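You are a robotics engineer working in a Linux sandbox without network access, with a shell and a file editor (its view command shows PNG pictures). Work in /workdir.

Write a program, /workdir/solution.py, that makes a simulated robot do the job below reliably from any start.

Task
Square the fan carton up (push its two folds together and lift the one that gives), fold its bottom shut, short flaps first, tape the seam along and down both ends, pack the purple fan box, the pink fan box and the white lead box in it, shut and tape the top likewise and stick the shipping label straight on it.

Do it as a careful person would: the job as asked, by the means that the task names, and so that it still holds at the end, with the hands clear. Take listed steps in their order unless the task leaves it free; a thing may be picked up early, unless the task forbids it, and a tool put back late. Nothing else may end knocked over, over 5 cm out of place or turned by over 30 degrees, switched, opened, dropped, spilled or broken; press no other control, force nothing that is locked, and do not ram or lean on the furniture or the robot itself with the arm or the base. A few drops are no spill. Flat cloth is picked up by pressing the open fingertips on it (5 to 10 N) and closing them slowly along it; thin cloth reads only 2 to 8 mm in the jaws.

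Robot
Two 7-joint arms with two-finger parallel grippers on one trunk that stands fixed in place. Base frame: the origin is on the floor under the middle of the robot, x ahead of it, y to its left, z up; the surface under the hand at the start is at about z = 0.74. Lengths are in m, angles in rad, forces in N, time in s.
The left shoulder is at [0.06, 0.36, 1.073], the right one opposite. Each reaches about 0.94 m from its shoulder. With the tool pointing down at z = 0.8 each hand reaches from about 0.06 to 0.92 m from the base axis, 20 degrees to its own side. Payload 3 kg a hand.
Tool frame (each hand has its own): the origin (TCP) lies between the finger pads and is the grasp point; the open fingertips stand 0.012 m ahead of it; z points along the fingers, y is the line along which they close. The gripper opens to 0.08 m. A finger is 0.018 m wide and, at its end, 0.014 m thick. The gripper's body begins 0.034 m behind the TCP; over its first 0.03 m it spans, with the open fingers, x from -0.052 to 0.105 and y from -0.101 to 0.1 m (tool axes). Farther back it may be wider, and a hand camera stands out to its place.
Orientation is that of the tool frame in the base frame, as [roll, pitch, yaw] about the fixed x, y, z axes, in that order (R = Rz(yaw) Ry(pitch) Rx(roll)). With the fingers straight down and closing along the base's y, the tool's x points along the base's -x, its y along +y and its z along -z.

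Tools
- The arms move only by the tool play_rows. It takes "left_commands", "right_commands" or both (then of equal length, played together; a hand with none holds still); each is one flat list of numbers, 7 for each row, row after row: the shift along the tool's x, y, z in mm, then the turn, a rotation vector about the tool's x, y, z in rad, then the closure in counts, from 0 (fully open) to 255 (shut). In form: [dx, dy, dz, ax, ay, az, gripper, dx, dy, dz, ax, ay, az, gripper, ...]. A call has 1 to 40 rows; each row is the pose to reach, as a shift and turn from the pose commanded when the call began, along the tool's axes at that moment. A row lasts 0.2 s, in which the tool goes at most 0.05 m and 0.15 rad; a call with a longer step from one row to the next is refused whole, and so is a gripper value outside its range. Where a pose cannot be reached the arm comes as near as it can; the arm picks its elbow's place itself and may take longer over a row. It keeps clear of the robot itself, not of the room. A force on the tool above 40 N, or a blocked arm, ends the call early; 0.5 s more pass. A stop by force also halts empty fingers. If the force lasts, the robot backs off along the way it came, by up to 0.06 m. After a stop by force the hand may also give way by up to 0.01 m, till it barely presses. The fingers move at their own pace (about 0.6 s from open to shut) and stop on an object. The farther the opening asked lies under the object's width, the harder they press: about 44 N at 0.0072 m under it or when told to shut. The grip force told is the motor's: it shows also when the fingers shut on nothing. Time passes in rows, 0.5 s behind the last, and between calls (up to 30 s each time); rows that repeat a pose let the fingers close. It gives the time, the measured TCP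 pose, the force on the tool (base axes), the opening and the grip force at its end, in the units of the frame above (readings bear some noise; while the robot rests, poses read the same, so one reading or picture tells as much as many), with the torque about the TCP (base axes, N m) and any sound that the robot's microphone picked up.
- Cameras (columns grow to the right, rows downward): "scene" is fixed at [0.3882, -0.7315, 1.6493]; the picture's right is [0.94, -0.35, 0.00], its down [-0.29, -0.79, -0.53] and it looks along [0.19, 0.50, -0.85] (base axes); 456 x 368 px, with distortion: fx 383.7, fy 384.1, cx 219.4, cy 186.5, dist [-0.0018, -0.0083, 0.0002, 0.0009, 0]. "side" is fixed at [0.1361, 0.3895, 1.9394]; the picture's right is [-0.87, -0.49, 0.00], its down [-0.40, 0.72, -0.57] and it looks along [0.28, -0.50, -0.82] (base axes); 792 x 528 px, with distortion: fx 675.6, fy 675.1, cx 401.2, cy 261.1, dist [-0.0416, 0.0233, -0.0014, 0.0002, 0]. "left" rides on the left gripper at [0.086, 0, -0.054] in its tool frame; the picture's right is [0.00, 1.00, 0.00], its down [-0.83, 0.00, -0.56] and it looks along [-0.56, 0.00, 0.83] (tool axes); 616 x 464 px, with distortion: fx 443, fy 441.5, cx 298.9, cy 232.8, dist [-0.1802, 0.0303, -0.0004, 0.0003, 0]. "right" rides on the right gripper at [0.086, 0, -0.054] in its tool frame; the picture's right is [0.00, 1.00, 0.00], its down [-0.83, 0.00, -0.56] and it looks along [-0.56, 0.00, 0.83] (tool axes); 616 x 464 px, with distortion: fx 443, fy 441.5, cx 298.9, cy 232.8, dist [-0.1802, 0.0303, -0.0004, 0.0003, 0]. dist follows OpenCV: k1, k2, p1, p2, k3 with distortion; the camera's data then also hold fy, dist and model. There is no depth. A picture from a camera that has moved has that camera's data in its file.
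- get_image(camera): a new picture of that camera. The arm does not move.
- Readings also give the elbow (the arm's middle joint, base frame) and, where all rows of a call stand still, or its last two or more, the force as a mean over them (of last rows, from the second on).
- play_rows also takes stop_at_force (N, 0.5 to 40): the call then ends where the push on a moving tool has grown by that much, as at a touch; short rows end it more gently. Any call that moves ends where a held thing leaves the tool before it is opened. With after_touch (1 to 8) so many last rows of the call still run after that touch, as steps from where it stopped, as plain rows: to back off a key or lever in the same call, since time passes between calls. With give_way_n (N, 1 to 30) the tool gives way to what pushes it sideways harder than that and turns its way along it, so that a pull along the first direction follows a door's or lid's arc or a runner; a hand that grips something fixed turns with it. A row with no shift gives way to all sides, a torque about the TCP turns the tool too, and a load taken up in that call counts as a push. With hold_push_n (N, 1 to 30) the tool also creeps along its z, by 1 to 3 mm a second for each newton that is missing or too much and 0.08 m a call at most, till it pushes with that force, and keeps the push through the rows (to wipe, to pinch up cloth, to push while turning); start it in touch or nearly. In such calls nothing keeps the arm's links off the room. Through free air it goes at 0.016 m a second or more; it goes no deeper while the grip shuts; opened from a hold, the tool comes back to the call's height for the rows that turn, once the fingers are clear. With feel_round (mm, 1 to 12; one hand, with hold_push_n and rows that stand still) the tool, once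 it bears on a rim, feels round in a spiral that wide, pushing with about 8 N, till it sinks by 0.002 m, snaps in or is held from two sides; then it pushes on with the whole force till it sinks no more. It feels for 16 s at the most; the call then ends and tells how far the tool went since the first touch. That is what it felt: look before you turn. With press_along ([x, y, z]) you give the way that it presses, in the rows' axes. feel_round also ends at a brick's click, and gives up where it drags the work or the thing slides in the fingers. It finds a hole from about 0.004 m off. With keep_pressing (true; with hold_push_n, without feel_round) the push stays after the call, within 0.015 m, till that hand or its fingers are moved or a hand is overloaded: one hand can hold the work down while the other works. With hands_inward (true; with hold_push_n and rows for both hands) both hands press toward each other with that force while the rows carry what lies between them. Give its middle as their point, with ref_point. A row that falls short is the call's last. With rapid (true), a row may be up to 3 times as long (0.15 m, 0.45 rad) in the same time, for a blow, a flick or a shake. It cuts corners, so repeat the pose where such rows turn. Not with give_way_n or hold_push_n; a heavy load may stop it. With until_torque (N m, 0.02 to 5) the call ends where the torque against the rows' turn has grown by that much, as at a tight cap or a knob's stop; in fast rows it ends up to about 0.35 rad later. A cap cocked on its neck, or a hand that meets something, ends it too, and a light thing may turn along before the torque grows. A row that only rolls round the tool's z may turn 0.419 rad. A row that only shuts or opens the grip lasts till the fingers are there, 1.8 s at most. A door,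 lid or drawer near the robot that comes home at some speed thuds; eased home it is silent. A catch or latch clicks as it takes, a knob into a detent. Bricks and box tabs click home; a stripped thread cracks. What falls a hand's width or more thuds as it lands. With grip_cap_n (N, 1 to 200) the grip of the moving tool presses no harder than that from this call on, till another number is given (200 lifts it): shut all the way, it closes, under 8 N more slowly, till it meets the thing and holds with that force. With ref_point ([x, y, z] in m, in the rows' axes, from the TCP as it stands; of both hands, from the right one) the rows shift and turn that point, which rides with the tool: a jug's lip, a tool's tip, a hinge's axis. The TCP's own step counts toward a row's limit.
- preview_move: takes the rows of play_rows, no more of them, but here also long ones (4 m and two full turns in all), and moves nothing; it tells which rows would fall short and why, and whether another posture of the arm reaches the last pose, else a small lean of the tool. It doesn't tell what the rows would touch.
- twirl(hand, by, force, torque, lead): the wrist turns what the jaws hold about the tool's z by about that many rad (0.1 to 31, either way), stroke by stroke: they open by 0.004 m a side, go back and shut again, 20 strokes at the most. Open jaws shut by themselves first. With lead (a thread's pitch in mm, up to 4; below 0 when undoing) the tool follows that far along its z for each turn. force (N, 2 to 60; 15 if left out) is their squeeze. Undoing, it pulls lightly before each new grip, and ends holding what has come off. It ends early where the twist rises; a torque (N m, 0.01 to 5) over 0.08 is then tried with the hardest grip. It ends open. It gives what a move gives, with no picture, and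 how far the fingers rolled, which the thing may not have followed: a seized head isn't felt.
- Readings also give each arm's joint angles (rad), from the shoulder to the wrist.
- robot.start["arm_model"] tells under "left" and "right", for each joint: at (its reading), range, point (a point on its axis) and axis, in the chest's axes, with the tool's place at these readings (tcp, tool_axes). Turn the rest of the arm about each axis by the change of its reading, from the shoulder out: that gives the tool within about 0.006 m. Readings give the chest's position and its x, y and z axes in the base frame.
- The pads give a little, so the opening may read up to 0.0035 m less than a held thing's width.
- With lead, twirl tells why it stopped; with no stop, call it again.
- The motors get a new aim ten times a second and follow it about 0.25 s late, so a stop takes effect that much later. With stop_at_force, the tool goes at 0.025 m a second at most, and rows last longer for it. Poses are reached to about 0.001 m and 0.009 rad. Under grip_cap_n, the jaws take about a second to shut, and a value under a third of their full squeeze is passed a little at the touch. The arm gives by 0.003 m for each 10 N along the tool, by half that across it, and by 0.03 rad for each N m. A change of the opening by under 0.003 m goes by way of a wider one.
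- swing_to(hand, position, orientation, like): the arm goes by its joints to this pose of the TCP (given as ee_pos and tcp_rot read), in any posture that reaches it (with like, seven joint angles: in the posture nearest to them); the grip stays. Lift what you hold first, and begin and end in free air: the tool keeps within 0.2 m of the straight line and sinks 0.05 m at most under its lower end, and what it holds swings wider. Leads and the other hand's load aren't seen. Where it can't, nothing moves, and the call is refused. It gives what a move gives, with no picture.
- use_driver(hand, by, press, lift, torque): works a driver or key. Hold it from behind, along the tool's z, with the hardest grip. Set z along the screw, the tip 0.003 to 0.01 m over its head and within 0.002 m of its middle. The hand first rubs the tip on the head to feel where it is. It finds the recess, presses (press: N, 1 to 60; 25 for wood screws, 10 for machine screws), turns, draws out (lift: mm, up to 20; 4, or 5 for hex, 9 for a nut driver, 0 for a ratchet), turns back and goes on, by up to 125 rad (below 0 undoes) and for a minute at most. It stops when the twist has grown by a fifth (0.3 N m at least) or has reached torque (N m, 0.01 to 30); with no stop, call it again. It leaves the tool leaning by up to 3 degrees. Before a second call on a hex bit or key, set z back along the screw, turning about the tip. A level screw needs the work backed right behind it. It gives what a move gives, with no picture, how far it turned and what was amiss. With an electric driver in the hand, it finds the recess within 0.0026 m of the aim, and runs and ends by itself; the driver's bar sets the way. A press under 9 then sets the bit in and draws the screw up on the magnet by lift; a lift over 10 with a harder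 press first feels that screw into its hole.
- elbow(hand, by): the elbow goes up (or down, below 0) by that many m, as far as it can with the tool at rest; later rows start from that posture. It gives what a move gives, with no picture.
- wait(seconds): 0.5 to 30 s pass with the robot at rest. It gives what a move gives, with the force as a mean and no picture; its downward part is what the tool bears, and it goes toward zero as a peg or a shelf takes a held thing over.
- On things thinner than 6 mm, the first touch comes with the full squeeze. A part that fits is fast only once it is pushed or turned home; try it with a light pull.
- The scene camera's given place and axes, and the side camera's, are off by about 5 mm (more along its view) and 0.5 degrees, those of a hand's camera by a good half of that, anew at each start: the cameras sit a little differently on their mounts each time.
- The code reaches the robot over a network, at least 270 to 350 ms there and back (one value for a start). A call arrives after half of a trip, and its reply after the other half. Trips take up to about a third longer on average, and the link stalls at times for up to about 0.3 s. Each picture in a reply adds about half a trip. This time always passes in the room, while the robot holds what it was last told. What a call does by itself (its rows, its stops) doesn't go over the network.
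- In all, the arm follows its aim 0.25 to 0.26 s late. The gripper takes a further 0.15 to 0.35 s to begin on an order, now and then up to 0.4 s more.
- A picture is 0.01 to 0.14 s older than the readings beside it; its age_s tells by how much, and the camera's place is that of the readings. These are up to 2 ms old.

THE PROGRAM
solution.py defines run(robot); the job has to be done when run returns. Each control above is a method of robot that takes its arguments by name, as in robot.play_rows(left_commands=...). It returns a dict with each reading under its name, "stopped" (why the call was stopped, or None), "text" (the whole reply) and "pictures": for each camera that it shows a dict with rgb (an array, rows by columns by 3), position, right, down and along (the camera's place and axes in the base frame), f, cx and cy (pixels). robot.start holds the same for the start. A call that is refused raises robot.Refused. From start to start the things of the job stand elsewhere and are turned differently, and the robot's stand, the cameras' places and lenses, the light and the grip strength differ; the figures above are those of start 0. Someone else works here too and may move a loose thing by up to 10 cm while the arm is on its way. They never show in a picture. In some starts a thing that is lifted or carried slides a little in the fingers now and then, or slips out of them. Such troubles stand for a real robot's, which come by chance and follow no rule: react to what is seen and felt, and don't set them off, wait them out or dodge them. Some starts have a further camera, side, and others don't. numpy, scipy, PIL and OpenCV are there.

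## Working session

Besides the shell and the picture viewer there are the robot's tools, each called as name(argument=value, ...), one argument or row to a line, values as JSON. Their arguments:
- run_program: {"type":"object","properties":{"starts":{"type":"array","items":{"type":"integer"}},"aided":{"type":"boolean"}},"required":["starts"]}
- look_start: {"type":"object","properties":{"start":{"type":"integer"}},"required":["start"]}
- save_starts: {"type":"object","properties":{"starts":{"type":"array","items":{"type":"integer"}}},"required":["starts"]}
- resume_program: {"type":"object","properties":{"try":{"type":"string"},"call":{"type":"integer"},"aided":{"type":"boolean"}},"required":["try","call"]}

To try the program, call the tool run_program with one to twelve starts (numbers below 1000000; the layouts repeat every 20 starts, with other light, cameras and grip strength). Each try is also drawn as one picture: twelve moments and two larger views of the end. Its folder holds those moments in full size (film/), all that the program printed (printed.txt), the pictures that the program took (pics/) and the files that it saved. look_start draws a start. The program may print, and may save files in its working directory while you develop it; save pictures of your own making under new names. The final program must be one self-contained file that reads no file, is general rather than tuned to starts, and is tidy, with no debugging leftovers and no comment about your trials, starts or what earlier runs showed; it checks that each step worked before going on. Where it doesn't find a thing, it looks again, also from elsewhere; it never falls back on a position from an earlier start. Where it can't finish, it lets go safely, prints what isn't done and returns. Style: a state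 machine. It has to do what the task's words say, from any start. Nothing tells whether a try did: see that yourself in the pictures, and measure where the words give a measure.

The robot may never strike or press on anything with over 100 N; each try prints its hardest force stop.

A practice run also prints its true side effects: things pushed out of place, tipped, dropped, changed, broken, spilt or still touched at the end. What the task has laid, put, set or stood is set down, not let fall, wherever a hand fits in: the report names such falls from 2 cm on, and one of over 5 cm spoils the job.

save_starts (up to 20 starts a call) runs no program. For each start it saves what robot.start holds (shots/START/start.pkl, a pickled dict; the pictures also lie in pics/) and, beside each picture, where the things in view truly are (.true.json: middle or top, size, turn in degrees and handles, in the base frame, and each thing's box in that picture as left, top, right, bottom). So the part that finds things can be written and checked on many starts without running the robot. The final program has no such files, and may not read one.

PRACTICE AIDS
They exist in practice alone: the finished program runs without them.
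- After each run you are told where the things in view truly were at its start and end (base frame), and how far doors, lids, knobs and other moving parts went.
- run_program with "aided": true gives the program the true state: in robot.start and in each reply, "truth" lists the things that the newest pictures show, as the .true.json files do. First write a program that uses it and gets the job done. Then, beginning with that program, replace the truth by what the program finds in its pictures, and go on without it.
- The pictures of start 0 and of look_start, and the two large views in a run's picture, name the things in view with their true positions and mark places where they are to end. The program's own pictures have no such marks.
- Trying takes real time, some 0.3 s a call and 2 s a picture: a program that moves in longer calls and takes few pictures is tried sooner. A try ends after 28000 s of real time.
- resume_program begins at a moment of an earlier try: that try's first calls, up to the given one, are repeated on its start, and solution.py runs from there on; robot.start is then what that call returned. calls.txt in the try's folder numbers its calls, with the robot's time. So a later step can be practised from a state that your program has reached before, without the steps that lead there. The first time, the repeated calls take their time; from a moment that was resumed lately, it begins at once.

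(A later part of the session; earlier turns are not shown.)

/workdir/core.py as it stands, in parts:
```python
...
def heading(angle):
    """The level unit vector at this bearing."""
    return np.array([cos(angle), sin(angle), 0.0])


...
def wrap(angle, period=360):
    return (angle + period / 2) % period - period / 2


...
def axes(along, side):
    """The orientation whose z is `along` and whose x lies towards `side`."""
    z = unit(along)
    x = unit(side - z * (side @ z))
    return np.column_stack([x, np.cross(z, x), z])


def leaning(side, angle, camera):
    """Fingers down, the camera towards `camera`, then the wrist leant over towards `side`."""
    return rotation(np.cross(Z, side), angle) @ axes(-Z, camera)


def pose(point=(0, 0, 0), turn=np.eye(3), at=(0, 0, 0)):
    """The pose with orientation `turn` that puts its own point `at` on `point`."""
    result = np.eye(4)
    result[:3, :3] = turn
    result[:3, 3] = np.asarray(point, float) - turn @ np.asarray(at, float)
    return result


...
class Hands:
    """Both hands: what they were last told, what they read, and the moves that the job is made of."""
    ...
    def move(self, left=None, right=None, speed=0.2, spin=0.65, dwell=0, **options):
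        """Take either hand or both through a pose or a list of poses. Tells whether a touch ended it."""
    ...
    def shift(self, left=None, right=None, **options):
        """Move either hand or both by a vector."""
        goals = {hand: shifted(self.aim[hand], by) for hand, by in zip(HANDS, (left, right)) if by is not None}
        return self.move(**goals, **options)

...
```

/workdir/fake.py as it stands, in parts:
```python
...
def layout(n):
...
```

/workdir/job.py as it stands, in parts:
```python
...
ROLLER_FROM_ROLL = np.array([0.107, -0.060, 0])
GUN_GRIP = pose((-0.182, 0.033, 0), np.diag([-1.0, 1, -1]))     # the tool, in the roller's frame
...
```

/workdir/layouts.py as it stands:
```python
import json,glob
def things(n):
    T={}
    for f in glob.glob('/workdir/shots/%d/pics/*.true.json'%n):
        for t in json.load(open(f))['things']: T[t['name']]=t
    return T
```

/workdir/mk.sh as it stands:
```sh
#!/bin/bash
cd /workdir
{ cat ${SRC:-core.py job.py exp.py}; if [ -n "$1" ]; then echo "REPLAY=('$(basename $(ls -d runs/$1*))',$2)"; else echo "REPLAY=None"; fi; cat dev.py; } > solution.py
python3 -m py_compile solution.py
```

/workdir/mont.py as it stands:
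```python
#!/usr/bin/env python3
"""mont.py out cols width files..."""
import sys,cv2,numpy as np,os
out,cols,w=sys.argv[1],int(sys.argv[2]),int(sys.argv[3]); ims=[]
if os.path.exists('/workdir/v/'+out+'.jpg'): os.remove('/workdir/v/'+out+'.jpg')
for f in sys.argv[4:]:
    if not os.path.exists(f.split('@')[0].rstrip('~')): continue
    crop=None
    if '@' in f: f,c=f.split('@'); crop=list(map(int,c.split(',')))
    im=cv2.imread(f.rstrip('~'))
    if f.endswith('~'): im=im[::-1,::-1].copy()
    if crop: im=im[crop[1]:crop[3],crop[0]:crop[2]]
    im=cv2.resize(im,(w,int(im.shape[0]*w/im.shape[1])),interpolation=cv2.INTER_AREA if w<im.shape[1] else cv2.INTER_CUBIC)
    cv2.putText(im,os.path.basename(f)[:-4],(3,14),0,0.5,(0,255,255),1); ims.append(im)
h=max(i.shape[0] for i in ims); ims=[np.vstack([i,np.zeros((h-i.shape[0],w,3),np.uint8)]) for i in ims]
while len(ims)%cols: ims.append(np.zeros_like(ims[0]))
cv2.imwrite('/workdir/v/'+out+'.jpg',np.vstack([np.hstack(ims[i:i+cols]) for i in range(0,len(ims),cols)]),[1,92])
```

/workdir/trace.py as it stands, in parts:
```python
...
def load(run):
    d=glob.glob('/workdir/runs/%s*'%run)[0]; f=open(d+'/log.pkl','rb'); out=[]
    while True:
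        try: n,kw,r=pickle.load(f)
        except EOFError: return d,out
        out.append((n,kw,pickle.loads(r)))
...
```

```bash
cd /workdir; ./mont.py a 4 390 $(ls runs/035_start6/film/*.png | head -12); head -50 runs/035_start6/calls.txt | tr '\n' ';'; echo; head -50 runs/034_start6/calls.txt | tr '\n' ';'
```

```text
1 2.2 s play_rows;2 5.2 s swing_to;3 8.4 s swing_to;4 11.6 s play_rows;5 13.7 s play_rows;6 16.1 s play_rows;7 19.5 s play_rows;8 27.4 s play_rows;9 30.5 s play_rows;10 36.2 s play_rows;11 38.8 s play_rows;12 40.6 s play_rows;13 43.0 s play_rows;14 45.1 s play_rows;15 46.3 s play_rows;16 46.6 s get_image;17 48.2 s wait;18 50.9 s play_rows;19 54.3 s swing_to;20 57.2 s swing_to;21 60.0 s play_rows;22 61.5 s play_rows;23 63.8 s play_rows;24 66.6 s play_rows;25 67.7 s play_rows;26 69.7 s play_rows;27 70.8 s play_rows;28 71.1 s get_image;29 72.6 s wait;30 75.9 s play_rows;31 80.2 s swing_to;32 83.1 s swing_to;33 87.3 s play_rows;34 88.9 s play_rows;35 91.3 s play_rows;36 92.8 s play_rows;37 96.4 s play_rows;38 98.4 s play_rows;39 102.3 s play_rows;40 106.7 s play_rows;41 110.6 s play_rows;42 116.2 s play_rows;43 119.9 s play_rows;44 120.9 s play_rows;45 122.0 s play_rows;46 124.2 s play_rows;47 125.3 s play_rows;48 126.9 s play_rows;49 128.6 s play_rows;50 130.0 s play_rows;
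1 2.2 s play_rows;2 5.2 s swing_to;3 8.6 s swing_to;4 12.3 s play_rows;5 14.6 s play_rows;6 17.0 s play_rows;7 20.5 s play_rows;8 28.5 s play_rows;9 31.8 s play_rows;10 37.5 s play_rows;11 40.3 s play_rows;12 41.9 s play_rows;13 45.1 s play_rows;14 47.4 s play_rows;15 48.6 s play_rows;16 48.9 s get_image;17 50.5 s wait;18 54.1 s play_rows;19 58.2 s swing_to;20 62.1 s swing_to;21 65.5 s play_rows;22 67.0 s play_rows;23 69.9 s play_rows;24 72.8 s play_rows;25 74.0 s play_rows;26 75.9 s play_rows;27 77.1 s play_rows;28 77.4 s get_image;29 79.0 s wait;30 81.6 s play_rows;31 85.8 s swing_to;32 88.8 s swing_to;33 93.0 s play_rows;34 95.2 s play_rows;35 97.3 s play_rows;36 98.7 s play_rows;37 102.4 s play_rows;38 104.6 s play_rows;39 108.7 s play_rows;40 113.1 s play_rows;41 117.2 s play_rows;42 122.6 s play_rows;43 126.5 s play_rows;44 127.5 s play_rows;45 128.5 s play_rows;46 130.6 s play_rows;47 131.8 s play_rows;48 133.5 s play_rows;49 135.1 s play_rows;50 136.6 s play_rows;
```

View /workdir/v/a.jpg

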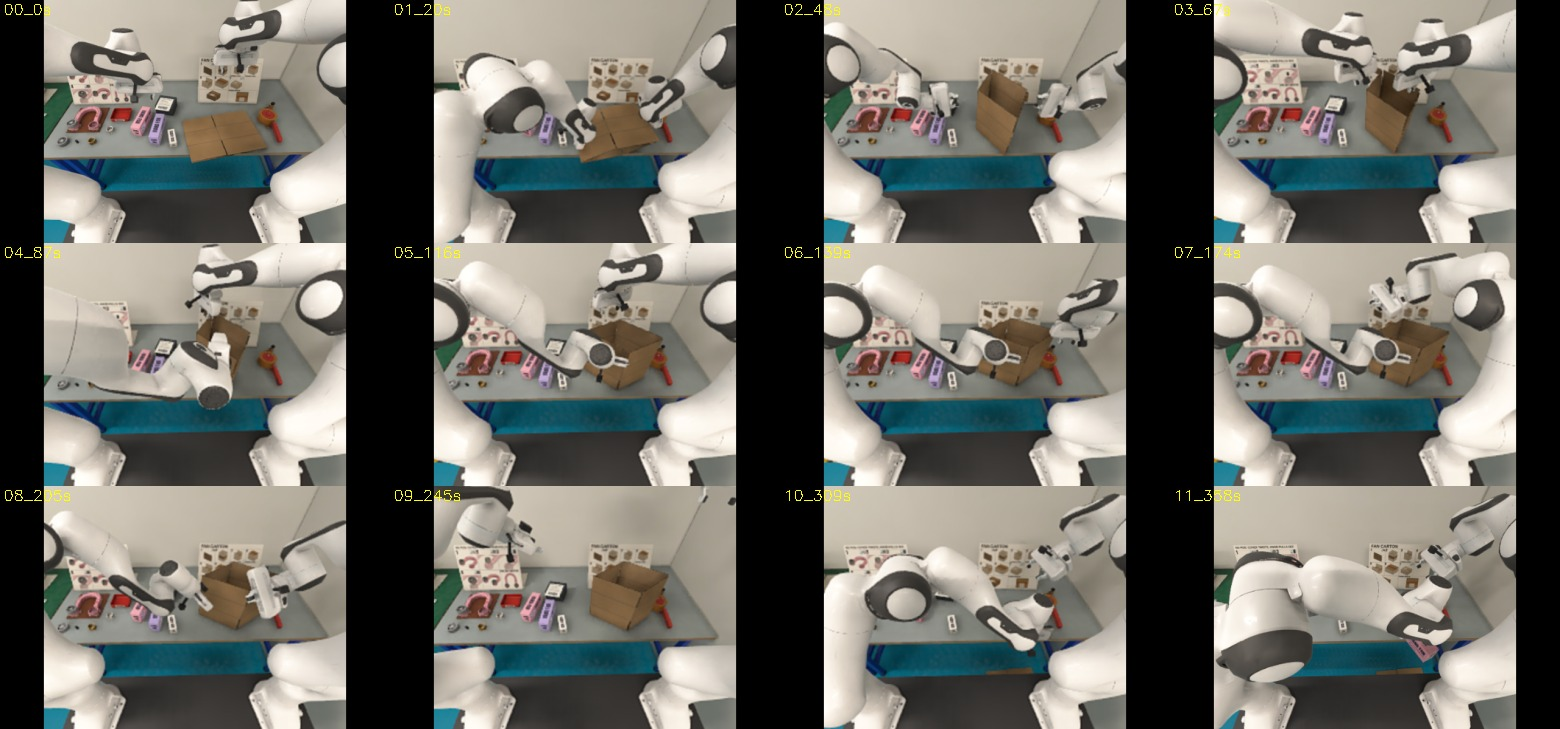

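```bash
cd /workdir; cat > t.py <<'E'
import sys; sys.argv=sys.argv[:1]; __name__='x'
exec(open('fake.py').read())
for n in range(20):
    T=layout(n); R=things(n); c=np.array(T['fan carton']['centre']); u=heading(T['fan carton']['yaw']); m=c+.1*u
    f=lambda k:'%4d,%4d/%4d'%(*np.array(T[k]['centre'][:2])*1000,T[k]['yaw'])+(' ' if k in R else '?')
    print('%2d e%.2f l%.2f flat %d,%d/%d%s gun'%(n,T['edge'],T['leaf'],m[0]*1000,m[1]*1000,T['fan carton']['yaw'],' ' if 'fan carton' in R else '?'),f('red tape gun'),'W',f('white lead box'),'Pu',f('purple fan box'),'Pi',f('pink fan box'),'L',f('shipping label'),'leaf y',T['leaflet']['centre'][1] if 'leaflet' in T else '')
E
python3 t.py; cat dl.py | cut -c1-200; python3 - <<'E'
exec(open('/workdir/layouts.py').read()); print(things(14)['leaflet'],things(6)['red tape gun'] if 'red tape gun' in things(6) else things(4)['red tape gun'])
E
```

```text
 0 e0.36 l0.79 flat 548,-370/-90  gun  548,-700/   0? W  498, -91/ -89  Pu  485, -12/ -90  Pi  553,  87/  94  L  668, -40/ -90  leaf y -0.39
 1 e0.21 l0.62 flat 410,-175/-78  gun  479,-498/   0? W  312, 112/-103  Pu  338, 208/ -99  Pi  422, 315/-102  L  540, 139/ -84  leaf y 0.64
 2 e0.41 l0.83 flat 547,-295/-98  gun  501,-621/   0? W  593,   4/ -83  Pu  531,  86/ -91  Pi  546, 260/  10  L  721,  49/ -94  leaf y 
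 3 e0.29 l0.71 flat 501,-401/-78  gun  508,-680/  -5  W  530,-129/  94  Pu  434, -41/ -99  Pi  426, 122/-111  L  602, -13/ -91  leaf y 
 4 e0.26 l0.69 flat 550,-350/-90? gun  550,-679/   0? W  529, 243/  -3  Pu  404,  74/ -90  Pi  361, 295/-160  L  568, 110/ -90  leaf y -0.24
 5 e0.26 l0.69 flat 448,-270/-90  gun  448,-600/   0? W  398,   9/ -89  Pu  385,  88/ -90  Pi  342, 250/ -66  L  568,  60/ -90  leaf y -0.29
 6 e0.36 l0.76 flat 483,-212/-80  gun  540,-537/   0? W  448,  82/ -79  Pu  504, 168/ -97  Pi  569, 271/  77  L  679, 138/-103  leaf y -0.303
 7 e0.26 l0.69 flat 448,-170/-90  gun  448,-500/   0? W  398, 109/ -89  Pu  385, 188/ -90  Pi  343, 300/ -71  L  568, 160/ -90  leaf y -0.19
 8 e0.26 l0.71 flat 434,-228/-81  gun  486,-554/   0? W  411,  46/ -81  Pu  369, 127/ -91  Pi  464, 256/  61  L  631,  94/-115  leaf y -0.284
 9 e0.35 l0.77 flat 490,-307/-88  gun  502,-637/   0? W  435, -42/ -85  Pu  495,  35/ -87  Pi  570, 172/-108  L  662,   4/ -89  leaf y 
10 e0.36 l0.78 flat 517,-229/-81  gun  569,-555/   0? W  578,  66/-109  Pu  472, 169/ -99  Pi  513, 273/ -79  L  693, 102/ -78  leaf y 
11 e0.37 l0.79 flat 525,-229/-73  gun  621,-545/   0? W  457,  57/ -85  Pu  485, 164/ 102  Pi  560, 289/  89  L  693, 118/-127  leaf y 
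12 e0.31 l0.73 flat 550,-350/-90? gun  550,-679/   0? W  465, -22/ 140  Pu  354,  19/  -9  Pi  426, 227/ 111  L  667,   5/ -90  leaf y 
13 e0.31 l0.74 flat 457,-324/-96  gun  423,-652/   0? W  505, -43/-100  Pu  412,  44/ -96  Pi  489, 155/-111  L  652, -24/ -87  leaf y -0.325
14 e0.21 l0.62 flat 398,-270/-90  gun  398,-600/   0? W  348,   9/ -89  Pu  335,  88/ -90  Pi  308, 227/ 166  L  518,  60/ -90  leaf y 0.54
15 e0.31 l0.74 flat 498,-270/-90  gun  498,-600/   0? W  495,  -9/  96  Pu  435,  88/ -90  Pi  517, 217/ -98  L  618,  60/ -90  leaf y -0.29
16 e0.42 l0.85 flat 577,-261/-96  gun  543,-589/   0? W  489,  45/ -64  Pu  513, 154/ -87  Pi  537, 317/ -81  L  714,  74/ -91  leaf y -0.246
17 e0.51 l0.93 flat 707,-259/-83  gun  747,-586/   0? W  663,  16/ -89  Pu  652,  84/ -91  Pi  638, 204/  79  L  828,  38/ -94  leaf y 
18 e0.44 l0.86 flat 593,-266/-99  gun  541,-592/   0? W  631,  12/ -84  Pu  529,  94/ -85  Pi  525, 248/ 111  L  759,  39/-107  leaf y 
19 e0.21 l0.62 flat 347,-273/-97  gun  307,-600/   0? W  365,   9/ -89  Pu  347,  76/ -90  Pi  322, 283/-129  L  548,  62/ -90  leaf y -0.316
exec(open('/workdir/fake.py').read().replace("if __name__","if 0 and __name__").replace("exec(open('/workdir/fakejob.py').read())",""))
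def draw(n,extra=None,S=400):
    T=layout(n); im=np.full((int(1.05*S),int(1.45*S),3),255,np.uint8)
    def px(p): return (int((0.6-p[1])*S),int((1.0-p[0])*S))
    def rect(c,yaw,a,b,col,t=1): cv2.polylines(im,[np.array([px(np.array(c)+heading(yaw)*a/2*i+heading(yaw+90)*b/2*j) for i,j in((1,1),(1,-1),(-1,-1),(-1,1))])],True,col,t)
    cv2.line(im,px((T['edge'],.6)),px((T['edge'],-.85)),(0,0,0)); 
    for k,t in T.items():
        if isinstance(t,dict) and 'size' in t and k!='fan carton' and 'carton' not in k: rect(t['centre'],t['yaw'],*t['size'][:2],{'p':(200,0,200),'w':(0,150,0),'l':(90,90,90),'s':(200,200,0)}.get(k[0
    c=np.array(T['fan carton']['centre']); y=T['fan carton']['yaw']; rect(c+.1*heading(y),y,.44,.3,(0,120,200))
    for s in(1,-1): cv2.circle(im,px((.06,.36*s)),int(.19*S),(200,200,200))
    cv2.putText(im,'%d e%.2f'%(n,T['edge']),(5,20),0,.6,(0,0,0))
    if extra: extra(im,px,rect)
    cv2.rectangle(im,(0,0),im.shape[1::-1],(0,0,0))
    return im
if __name__=='__main__':
    ims=[draw(n,S=280) for n in range(20)]
    cv2.imwrite('/workdir/v/out.jpg',np.vstack([np.hstack(ims[i:i+4]) for i in range(0,20,4)]))Traceback (most recent call last):
  File "<stdin>", line 1, in <module>
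KeyError: 'red tape gun'
```

```bash
cd /workdir && cat > t.py <<'E'
import pickle
exec(open('core.py').read()); np.set_printoptions(precision=3,suppress=True,linewidth=200)
for n in range(20):
    s=pickle.load(open('shots/%d/start.pkl'%n,'rb')); p=s['pictures']['left']; T=pose(s['left_ee_pos'],Rotation.from_euler('xyz',s['left_tcp_rot']).as_matrix()); q=s['pictures']['scene']
    print(n,T[:3,:3].T@(p['position']-T[:3,3]),T[:3,:3].T@p['along'],p['rgb'].shape[:2],round(p['f']),np.array(p['dist'][:2]),'| scene',np.array(q['position']),q['rgb'].shape[:2],'side' in s['pictures'],np.array(s['chest position']))
print(p.keys())
E
python3 t.py; ./mont.py a 5 312 $(for i in 0 1 2 3 5 7 9 10 12 16; do echo shots/$i/pics/000_left.png shots/$i/pics/000_right.png; done)
```

```text
0 [ 0.087  0.001 -0.054] [-0.562 -0.002  0.827] (464, 616) 443 [-0.18  0.03] | scene [ 0.388 -0.732  1.649] (368, 456) True [-0.     0.     1.073]
1 [ 0.086  0.    -0.054] [-0.562  0.002  0.827] (464, 616) 443 [-0.18  0.03] | scene [0.713 0.436 1.677] (368, 456) True [-0.    -0.     1.073]
2 [ 0.087  0.001 -0.054] [-0.561 -0.001  0.828] (464, 616) 443 [-0.18  0.03] | scene [0.695 0.46  1.684] (368, 456) True [0.    0.    1.073]
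3 [ 0.087 -0.    -0.054] [-0.563  0.     0.827] (464, 616) 443 [-0.18  0.03] | scene [-0.038  0.247  1.577] (368, 456) True [-0.     0.     1.073]
4 [ 0.086  0.    -0.054] [-0.561 -0.001  0.828] (464, 616) 443 [-0.18  0.03] | scene [-0.026 -0.665  1.462] (368, 456) True [ 0.    -0.     1.073]
5 [ 0.086  0.    -0.054] [-0.562  0.001  0.827] (464, 616) 443 [-0.18  0.03] | scene [-0.022  0.891  1.649] (368, 456) True [ 0.    -0.     1.073]
6 [ 0.086  0.    -0.054] [-0.562  0.     0.827] (464, 616) 443 [-0.18  0.03] | scene [-0.084 -0.002  1.509] (368, 456) True [ 0.    -0.     1.073]
7 [ 0.086 -0.    -0.054] [-0.561 -0.001  0.828] (464, 616) 443 [-0.18  0.03] | scene [ 0.278 -0.588  1.624] (368, 456) True [ 0.    -0.     1.073]
8 [ 0.087 -0.    -0.054] [-0.562  0.001  0.827] (464, 616) 443 [-0.18  0.03] | scene [ 0.147 -0.621  1.634] (368, 456) True [0.    0.    1.073]
9 [ 0.086  0.001 -0.054] [-0.564 -0.     0.826] (464, 616) 443 [-0.18  0.03] | scene [ 0.12  -0.664  1.583] (368, 456) True [ 0.    -0.     1.073]
10 [ 0.086  0.    -0.054] [-0.562 -0.     0.827] (464, 616) 443 [-0.18  0.03] | scene [ 0.138 -0.63   1.556] (368, 456) True [-0.    -0.     1.073]
11 [ 0.086  0.    -0.054] [-0.562  0.001  0.827] (464, 616) 443 [-0.18  0.03] | scene [ 0.102 -0.62   1.53 ] (368, 456) True [-0.     0.     1.073]
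12 [ 0.087  0.    -0.054] [-0.563  0.     0.827] (464, 616) 443 [-0.18  0.03] | scene [-0.055  0.394  1.585] (368, 456) True [-0.    -0.     1.073]
13 [ 0.086 -0.    -0.054] [-0.563 -0.     0.826] (464, 616) 443 [-0.18  0.03] | scene [ 0.188 -0.777  1.54 ] (368, 456) True [-0.     0.     1.073]
14 [ 0.086  0.    -0.054] [-0.563  0.001  0.826] (464, 616) 443 [-0.18  0.03] | scene [-0.159  0.428  1.502] (368, 456) True [ 0.    -0.     1.073]
15 [ 0.086 -0.    -0.054] [-0.562  0.     0.827] (464, 616) 443 [-0.18  0.03] | scene [ 0.144 -0.676  1.553] (368, 456) True [0.    0.    1.073]
16 [ 0.086 -0.    -0.054] [-0.561 -0.002  0.827] (464, 616) 443 [-0.18  0.03] | scene [ 0.393 -0.602  1.677] (368, 456) True [0.    0.    1.073]
17 [ 0.087  0.001 -0.054] [-0.561 -0.003  0.827] (464, 616) 443 [-0.18  0.03] | scene [ 0.325 -0.634  1.585] (368, 456) True [-0.     0.     1.073]
18 [ 0.087 -0.    -0.054] [-0.563 -0.001  0.826] (464, 616) 443 [-0.18  0.03] | scene [ 0.187 -0.676  1.557] (368, 456) True [0.    0.    1.073]
19 [ 0.087  0.    -0.054] [-0.561 -0.     0.828] (464, 616) 443 [-0.18  0.03] | scene [ 0.173 -0.644  1.665] (368, 456) True [-0.    -0.     1.073]
dict_keys(['position', 'right', 'down', 'along', 'f', 'cx', 'cy', 'fy', 'dist', 'model', 'age_s', 'rgb'])
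```

View /workdir/v/a.jpg

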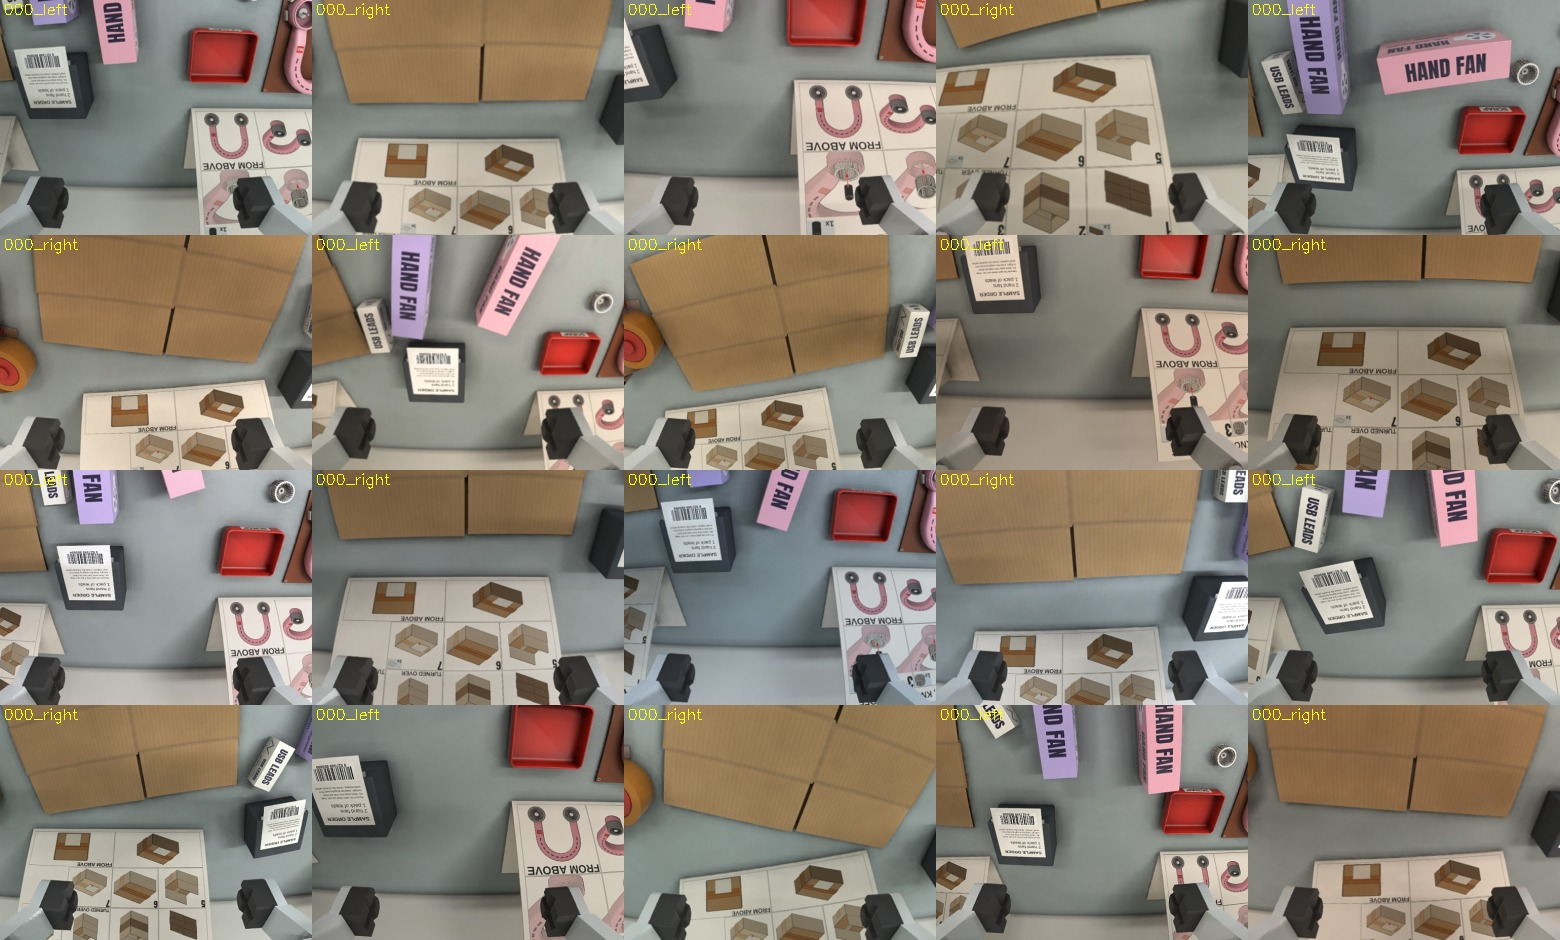

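```bash
cd /workdir && cat > exp_look.py <<'E'

LENS = np.array([0.086, 0, -0.054])
def watching(target, side, height, tilt):
    turn = leaning(side, tilt - 28, side)
    return pose(target + (Z + side * np.tan(np.radians(tilt))) * height, turn, LENS)
def run(robot):
    h=Hands(robot); T=robot.truth
    def snap(c): robot.get_image(camera=c)
    for t in robot.start.get('truth',[]): T[t['name']]=t
    h.move(left=watching(np.array([.53,.14,.74]),-X,.72,10),right=watching(np.array([.53,-.42,.74]),-X,.72,10),dwell=1)
    snap('left'); snap('right')
    c=T['fan carton']; m=np.array(c['centre'])+.1*heading(c['yaw'])
    h.move(left=watching(np.array([m[0],.14,.74]),-X,.6,8),right=watching(m,heading(c['yaw']-90),.52,8),dwell=1); snap('right'); snap('left')
    g=T['red tape gun']; roll=np.array(g['centre'])+.035*heading(g['yaw'])+.009*heading(g['yaw']+90); turn=axes(Z,heading(g['yaw']))
    grip=pose(roll+turn@ROLLER_FROM_ROLL,turn)@GUN_GRIP
    h.opening['right']=.06
    h.move(right=grip@pose((.04,0,-.27)),dwell=1); snap('right')
    h.move(right=grip@pose((0,0,-.06)),dwell=1); snap('right')
    h.move(right=pose((.4,-.55,1.15),axes(-Z,-X)))
    for name in('purple fan box','pink fan box','white lead box'):
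        t=T[name]; d=170+wrap(t['yaw']+90-170,180); top=np.array(t['centre'])+Z*t['size'][2]/2
        p=pose(top,axes(-Z,heading(d)),(.02,0,0))
        try:
            h.move(left=p@pose((.06,0,-.23)),dwell=1); snap('left')
            if name[1]!='u': h.move(left=p@pose((0,0,-.035)),dwell=1); snap('left'); h.shift(left=Z*.15)
        except Trouble as e: print(e)
    t=T['shipping label']; h.move(left=watching(np.array(t['centre']),heading(t['yaw']-90),.28,20),dwell=1); snap('left')
E
SRC="core.py job.py exp_look.py" ./mk.sh
```

```text
(no output)
```

run_program(
  starts=[20,21,24,32],
  aided=true,
)

```text
start 20: the program crashed; ended at 8 s after 6 calls; force stops 0; side effects: none; picture: runs/036_start20/film.png
truly, at the start (base frame, m): fan carton middle [0.548, -0.27, 0.742], turned -90.0 degrees; purple fan box middle [0.485, -0.012, 0.778], turned -90.0 degrees; fan carton inside top [0.503, -0.27, 0.843], turned -90.0 degrees; pink fan box middle [0.553, 0.087, 0.778], turned 94.0 degrees; white lead box middle [0.498, -0.091, 0.76], turned -89.0 degrees; shipping label middle [0.668, -0.04, 0.815], turned -90.0 degrees; fan carton back wall middle [0.548, -0.47, 0.753], turned to 178.0 degrees (shut 90.0, open 0.0); fan carton back bottom flap middle [0.447, -0.47, 0.753], turned to 0.0 degrees (shut 90.0, open 0.0); fan carton right wall middle [0.548, -0.49, 0.745], turned to 2.0 degrees (shut 90.0, open 0.0); fan carton right bottom flap middle [0.451, -0.49, 0.745], turned to -0.0 degrees (shut 90.0, open 0.0); fan carton back top flap middle [0.649, -0.47, 0.753], turned to 0.0 degrees (shut 90.0, open 0.0); fan carton left wall middle [0.548, -0.25, 0.749], turned to 2.0 degrees (shut 90.0, open 0.0); fan carton right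 top flap middle [0.645, -0.49, 0.745], turned to -0.0 degrees (shut 90.0, open 0.0); fan carton front bottom flap middle [0.447, -0.27, 0.742], turned to 0.0 degrees (shut 90.0, open 0.0); fan carton left bottom flap middle [0.451, -0.25, 0.749], turned to 0.0 degrees (shut 90.0, open 0.0); label feeder middle [0.694, -0.04, 0.777], turned -90.0 degrees
truly, at the end (base frame, m): fan carton middle [0.548, -0.27, 0.742], turned -90.0 degrees; purple fan box middle [0.485, -0.012, 0.778], turned -90.0 degrees; fan carton inside top [0.503, -0.27, 0.843], turned -90.0 degrees; pink fan box middle [0.553, 0.087, 0.778], turned 94.0 degrees; white lead box middle [0.498, -0.091, 0.76], turned -89.0 degrees; shipping label middle [0.668, -0.04, 0.815], turned -90.0 degrees; fan carton back wall middle [0.548, -0.47, 0.753], turned to 178.0 degrees (shut 90.0, open 0.0); fan carton back bottom flap middle [0.447, -0.47, 0.753], turned to 0.0 degrees (shut 90.0, open 0.0); fan carton left wall middle [0.548, -0.25, 0.749], turned to 2.0 degrees (shut 90.0, open 0.0)
truly, parts that move: fan carton back wall turns from 90 (shut) to 0 (open) degrees: 178 at the start, 178 to 178 on the way, 178 at the end; fan carton back bottom flap turns from 90 (shut) to 0 (open) degrees: 0 at the start, 0 to 0 on the way, 0 at the end; fan carton right wall turns from 90 (shut) to 0 (open) degrees: 2 at the start, 2 to 2 on the way, 2 at the end; fan carton right bottom flap turns from 90 (shut) to 0 (open) degrees: -0 at the start, -0 to -0 on the way, -0 at the end; fan carton back top flap turns from 90 (shut) to 0 (open) degrees: 0 at the start, 0 to 0 on the way, 0 at the end; fan carton left wall turns from 90 (shut) to 0 (open) degrees: 2 at the start, 2 to 2 on the way, 2 at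 the end; fan carton right top flap turns from 90 (shut) to 0 (open) degrees: -0 at the start, -0 to -0 on the way, -0 at the end; fan carton front bottom flap turns from 90 (shut) to 0 (open) degrees: 0 at the start, 0 to 0 on the way, 0 at the end
Traceback (most recent call last):
  File "solution.py", line 783, in run
    try: _run(px)
         ~~~~^^^^
  File "solution.py", line 724, in run
    g=T['red tape gun']; roll=np.array(g['centre'])+.035*heading(g['yaw'])+.009*heading(g['yaw']+90); turn=axes(Z,heading(g['yaw']))
      ~^^^^^^^^^^^^^^^^
KeyError: 'red tape gun'

start 21: the program ran to its end; ended at 36 s after 25 calls; force stops 0; side effects: none; picture: runs/036_start21/film.png
truly, at the start (base frame, m): fan carton middle [0.39, -0.078, 0.742], turned -78.0 degrees; purple fan box middle [0.338, 0.208, 0.778], turned -99.0 degrees; fan carton inside top [0.346, -0.087, 0.844], turned -78.0 degrees; pink fan box middle [0.422, 0.315, 0.778], turned -102.0 degrees; white lead box middle [0.312, 0.112, 0.76], turned -103.0 degrees; shipping label middle [0.54, 0.139, 0.815], turned -84.0 degrees; leaflet middle [0.73, -0.244, 0.873], turned -87.0 degrees; fan carton back top flap middle [0.531, -0.252, 0.753], turned to 0.0 degrees (shut 90.0, open 0.0); fan carton back wall middle [0.432, -0.274, 0.753], turned to 178.0 degrees (shut 90.0, open 0.0); label feeder middle [0.566, 0.142, 0.777], turned -84.0 degrees; fan carton front top flap middle [0.489, -0.057, 0.742], turned to 0.0 degrees (shut 90.0, open 0.0); fan carton left top flap middle [0.481, -0.038, 0.749], turned to 0.0 degrees (shut 90.0, open 0.0); fan carton left wall middle [0.386, -0.058, 0.749], turned to 2.0 degrees (shut 90.0, open 0.0); red scrap tray middle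 [0.498, 0.475, 0.755], turned -90.0 degrees; fan carton back bottom flap middle [0.333, -0.295, 0.753], turned to 0.0 degrees (shut 90.0, open 0.0); red tape gun middle [0.39, -0.472, 0.769], turned 16.0 degrees
truly, at the end (base frame, m): fan carton middle [0.39, -0.078, 0.742], turned -78.0 degrees; purple fan box middle [0.338, 0.208, 0.778], turned -99.0 degrees; fan carton inside top [0.346, -0.087, 0.844], turned -78.0 degrees; pink fan box middle [0.422, 0.315, 0.778], turned -102.0 degrees; white lead box middle [0.312, 0.112, 0.76], turned -103.0 degrees; shipping label middle [0.54, 0.139, 0.815], turned -84.0 degrees; label feeder middle [0.566, 0.142, 0.777], turned -84.0 degrees; fan carton left top flap middle [0.481, -0.038, 0.749], turned to 0.0 degrees (shut 90.0, open 0.0); fan carton front top flap middle [0.489, -0.057, 0.742], turned to 0.0 degrees (shut 90.0, open 0.0); fan carton left wall middle [0.386, -0.058, 0.749], turned to 2.0 degrees (shut 90.0, open 0.0); red tape gun middle [0.39, -0.472, 0.769], turned 16.0 degrees; fan carton left bottom flap middle [0.291, -0.079, 0.749], turned to 0.0 degrees (shut 90.0, open 0.0); fan carton front bottom flap middle [0.291, -0.099, 0.742], turned to 0.0 degrees (shut 90.0, open 0.0); red scrap tray middle [0.498, 0.475, 0.755], turned -90.0 degrees
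truly, parts that move: fan carton back top flap turns from 90 (shut) to 0 (open) degrees: 0 at the start, 0 to 0 on the way, 0 at the end; fan carton back wall turns from 90 (shut) to 0 (open) degrees: 178 at the start, 178 to 178 on the way, 178 at the end; fan carton front top flap turns from 90 (shut) to 0 (open) degrees: 0 at the start, 0 to 0 on the way, 0 at the end; fan carton left top flap turns from 90 (shut) to 0 (open) degrees: 0 at the start, 0 to 0 on the way, 0 at the end; fan carton left wall turns from 90 (shut) to 0 (open) degrees: 2 at the start, 2 to 2 on the way, 2 at the end; fan carton back bottom flap turns from 90 (shut) to 0 (open) degrees: 0 at the start, 0 to 0 on the way, 0 at the end; fan carton right bottom flap turns from 90 (shut) to 0 (open) degrees: -0 at the start, -0 to -0 on the way, -0 at the end; fan carton right top flap turns from 90 (shut) to 0 (open) degrees: -0 at the start, -0 to -0 on the way, -0 at the end

start 24: the program crashed; ended at 8 s after 6 calls; force stops 0; side effects: none; picture: runs/036_start24/film.png
truly, at the start (base frame, m): purple fan box middle [0.404, 0.074, 0.778], turned -90.0 degrees; fan carton inside top [0.403, -0.12, 0.843], turned -90.0 degrees; pink fan box middle [0.361, 0.295, 0.778], turned -160.0 degrees; white lead box middle [0.529, 0.243, 0.76], turned -3.0 degrees; shipping label middle [0.568, 0.11, 0.815], turned -90.0 degrees; label feeder middle [0.594, 0.11, 0.777], turned -90.0 degrees; leaflet middle [0.787, -0.24, 0.873], turned -90.0 degrees; red scrap tray middle [0.548, 0.425, 0.755], turned -90.0 degrees; fan carton left top flap middle [0.545, -0.1, 0.749], turned to 0.0 degrees (shut 90.0, open 0.0); fan carton front top flap middle [0.549, -0.12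, 0.742], turned to 0.0 degrees (shut 90.0, open 0.0); fan carton back top flap middle [0.549, -0.32, 0.753], turned to 0.0 degrees (shut 90.0, open 0.0); fan carton left wall middle [0.448, -0.1, 0.749], turned to 2.0 degrees (shut 90.0, open 0.0); fan carton right top flap middle [0.545, -0.34, 0.745], turned to -0.0 degrees (shut 90.0, open 0.0); fan carton back wall middle [0.448, -0.32, 0.753], turned to 178.0 degrees (shut 90.0, open 0.0); new impeller middle [0.423, 0.465, 0.752], turned -90.0 degrees; leaflet middle [0.767, 0.59, 0.873], turned -90.0 degrees
truly, at the end (base frame, m): fan carton middle [0.448, -0.12, 0.742], turned -90.0 degrees; purple fan box middle [0.404, 0.074, 0.778], turned -90.0 degrees; fan carton inside top [0.403, -0.12, 0.843], turned -90.0 degrees; pink fan box middle [0.361, 0.295, 0.778], turned -160.0 degrees; white lead box middle [0.529, 0.243, 0.76], turned -3.0 degrees; shipping label middle [0.568, 0.11, 0.815], turned -90.0 degrees; fan carton back wall middle [0.448, -0.32, 0.753], turned to 178.0 degrees (shut 90.0, open 0.0)
truly, parts that move: fan carton left top flap turns from 90 (shut) to 0 (open) degrees: 0 at the start, 0 to 0 on the way, 0 at the end; fan carton front top flap turns from 90 (shut) to 0 (open) degrees: 0 at the start, 0 to 0 on the way, 0 at the end; fan carton back top flap turns from 90 (shut) to 0 (open) degrees: 0 at the start, 0 to 0 on the way, 0 at the end; fan carton left wall turns from 90 (shut) to 0 (open) degrees: 2 at the start, 2 to 2 on the way, 2 at the end; fan carton right top flap turns from 90 (shut) to 0 (open) degrees: -0 at the start, -0 to -0 on the way, -0 at the end; fan carton back wall turns from 90 (shut) to 0 (open) degrees: 178 at the start, 178 to 178 on the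 way, 178 at the end
Traceback (most recent call last):
  File "solution.py", line 783, in run
    try: _run(px)
         ~~~~^^^^
  File "solution.py", line 724, in run
    g=T['red tape gun']; roll=np.array(g['centre'])+.035*heading(g['yaw'])+.009*heading(g['yaw']+90); turn=axes(Z,heading(g['yaw']))
      ~^^^^^^^^^^^^^^^^
KeyError: 'red tape gun'

start 32: the program crashed; ended at 7 s after 6 calls; force stops 0; side effects: none; picture: runs/036_start32/film.png
truly, at the start (base frame, m): fan carton middle [0.521, -0.244, 0.742], turned -105.0 degrees; purple fan box middle [0.354, 0.019, 0.778], turned -9.0 degrees; fan carton inside top [0.477, -0.232, 0.843], turned -105.0 degrees; pink fan box middle [0.426, 0.227, 0.778], turned 111.0 degrees; white lead box middle [0.465, -0.022, 0.76], turned 140.0 degrees; shipping label middle [0.667, 0.005, 0.815], turned -90.0 degrees; label feeder middle [0.693, 0.006, 0.777], turned -90.0 degrees; fan carton left wall middle [0.526, -0.224, 0.749], turned to 2.0 degrees (shut 90.0, open 0.0); fan carton left top flap middle [0.62, -0.249, 0.749], turned to 0.0 degrees (shut 90.0, open 0.0); fan carton left bottom flap middle [0.432, -0.199, 0.749], turned to 0.0 degrees (shut 90.0, open 0.0); fan carton front top flap middle [0.618, -0.27, 0.742], turned to 0.0 degrees (shut 90.0, open 0.0); red scrap tray middle [0.598, 0.325, 0.755], turned -90.0 degrees; fan carton back wall middle [0.469, -0.437, 0.753], turned to 178.0 degrees (shut 90.0, open 0.0); fan carton back top flap middle [0.567, -0.463, 0.753], turned to 0.0 degrees (shut 90.0, open 0.0); new impeller middle [0.473, 0.365, 0.752], turned -90.0 degrees; fan carton front bottom flap middle [0.423, -0.217, 0.742], turned to 0.0 degrees (shut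 90.0, open 0.0)
truly, at the end (base frame, m): fan carton middle [0.521, -0.244, 0.742], turned -105.0 degrees; purple fan box middle [0.354, 0.019, 0.778], turned -9.0 degrees; fan carton inside top [0.477, -0.232, 0.843], turned -105.0 degrees; pink fan box middle [0.426, 0.227, 0.778], turned 111.0 degrees; white lead box middle [0.465, -0.022, 0.76], turned 140.0 degrees; shipping label middle [0.667, 0.005, 0.815], turned -90.0 degrees; fan carton back wall middle [0.469, -0.437, 0.753], turned to 178.0 degrees (shut 90.0, open 0.0); fan carton left wall middle [0.526, -0.224, 0.749], turned to 2.0 degrees (shut 90.0, open 0.0); fan carton back bottom flap middle [0.371, -0.41, 0.753], turned to 0.0 degrees (shut 90.0, open 0.0)
truly, parts that move: fan carton left wall turns from 90 (shut) to 0 (open) degrees: 2 at the start, 2 to 2 on the way, 2 at the end; fan carton left top flap turns from 90 (shut) to 0 (open) degrees: 0 at the start, 0 to 0 on the way, 0 at the end; fan carton left bottom flap turns from 90 (shut) to 0 (open) degrees: 0 at the start, 0 to 0 on the way, 0 at the end; fan carton front top flap turns from 90 (shut) to 0 (open) degrees: 0 at the start, 0 to 0 on the way, 0 at the end; fan carton back wall turns from 90 (shut) to 0 (open) degrees: 178 at the start, 178 to 178 on the way, 178 at the end; fan carton back top flap turns from 90 (shut) to 0 (open) degrees: 0 at the start, 0 to 0 on the way, 0 at the end; fan carton front bottom flap turns from 90 (shut) to 0 (open) degrees: 0 at the start, 0 to 0 on the way, 0 at the end; fan carton back bottom flap turns from 90 (shut) to 0 (open) degrees: 0 at the start, 0 to 0 on the way, 0 at the end
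Traceback (most recent call last):
  File "solution.py", line 783, in run
    try: _run(px)
         ~~~~^^^^
  File "solution.py", line 724, in run
    g=T['red tape gun']; roll=np.array(g['centre'])+.035*heading(g['yaw'])+.009*heading(g['yaw']+90); turn=axes(Z,heading(g['yaw']))
      ~^^^^^^^^^^^^^^^^
KeyError: 'red tape gun'
```

```bash
cd /workdir; ls runs | tail -4; ls runs/036*/pics | tr '\n' ' '
```

```text
036_start20
036_start21
036_start24
036_start32
runs/036_start20/pics: 000_left.json 000_left.png 000_right.json 000_right.png 000_scene.json 000_scene.png 000_side.json 000_side.png 002_left.json 002_left.png 003_right.json 003_right.png 006_right.json 006_right.png 007_left.json 007_left.png  runs/036_start21/pics: 000_left.json 000_left.png 000_right.json 000_right.png 000_scene.json 000_scene.png 000_side.json 000_side.png 002_left.json 002_left.png 003_right.json 003_right.png 006_right.json 006_right.png 007_left.json 007_left.png 009_right.json 009_right.png 012_right.json 012_right.png 016_left.json 016_left.png 018_left.json 018_left.png 020_left.json 020_left.png 024_left.json 024_left.png 027_left.json 027_left.png 030_left.json 030_left.png  runs/036_start24/pics: 000_left.json 000_left.png 000_right.json 000_right.png 000_scene.json 000_scene.png 000_side.json 000_side.png 002_left.json 002_left.png 003_right.json 003_right.png 006_right.json 006_right.png 007_left.json 007_left.png  runs/036_start32/pics: 000_left.json 000_left.png 000_right.json 000_right.png 000_scene.json 000_scene.png 000_side.json 000_side.png 002_left.json 002_left.png 003_right.json 003_right.png 006_right.json 006_right.png 007_left.json 007_left.png 
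```

```bash
cd /workdir && A=runs/036_start20/pics; B=runs/036_start21/pics; C=runs/036_start32/pics; ./mont.py a 4 390 $A/002_left.png $A/003_right.png $A/006_right.png $C/002_left.png $B/002_left.png $B/003_right.png $B/006_right.png $B/009_right.png $B/012_right.png $B/016_left.png $B/018_left.png $B/020_left.png $B/024_left.png $B/027_left.png $B/030_left.png $C/003_right.png; python3 - <<'E'
import trace as t
d,L=t.load('036_start20')
for n,kw,r in L: print(n,kw.get('camera'),list(r)[:12] if n=='get_image' else '',[x['name'][-12:] for x in r.get('truth',[])])
E
```

```text
start None  ['fan carton', 'rple fan box', 'arton inside', 'pink fan box', 'ite lead box', 'ipping label', 'on back wall', ' bottom flap', 'n right wall', ' bottom flap', 'ack top flap', 'on left wall', 'ght top flap', ' bottom flap', ' bottom flap', 'label feeder']
play_rows None  ['fan carton', 'rple fan box', 'arton inside', 'pink fan box', 'ite lead box', 'ipping label']
get_image left ['stopped', 'text', 'taken', 'truth', 'pictures'] ['fan carton', 'rple fan box', 'arton inside', 'pink fan box', 'ite lead box', 'ipping label']
get_image right ['stopped', 'text', 'taken', 'truth', 'pictures'] ['fan carton', 'rple fan box', 'arton inside', 'pink fan box', 'ite lead box', 'ipping label']
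play_rows None  ['fan carton', 'rple fan box', 'arton inside', 'pink fan box', 'ite lead box', 'ipping label', 'on back wall', ' bottom flap', 'on left wall']
get_image right ['stopped', 'text', 'taken', 'truth', 'pictures'] ['fan carton', 'rple fan box', 'arton inside', 'pink fan box', 'ite lead box', 'ipping label', 'on back wall', ' bottom flap', 'on left wall']
get_image left ['stopped', 'text', 'taken', 'truth', 'pictures'] ['fan carton', 'rple fan box', 'arton inside', 'pink fan box', 'ite lead box', 'ipping label', 'on back wall', ' bottom flap', 'on left wall']
```

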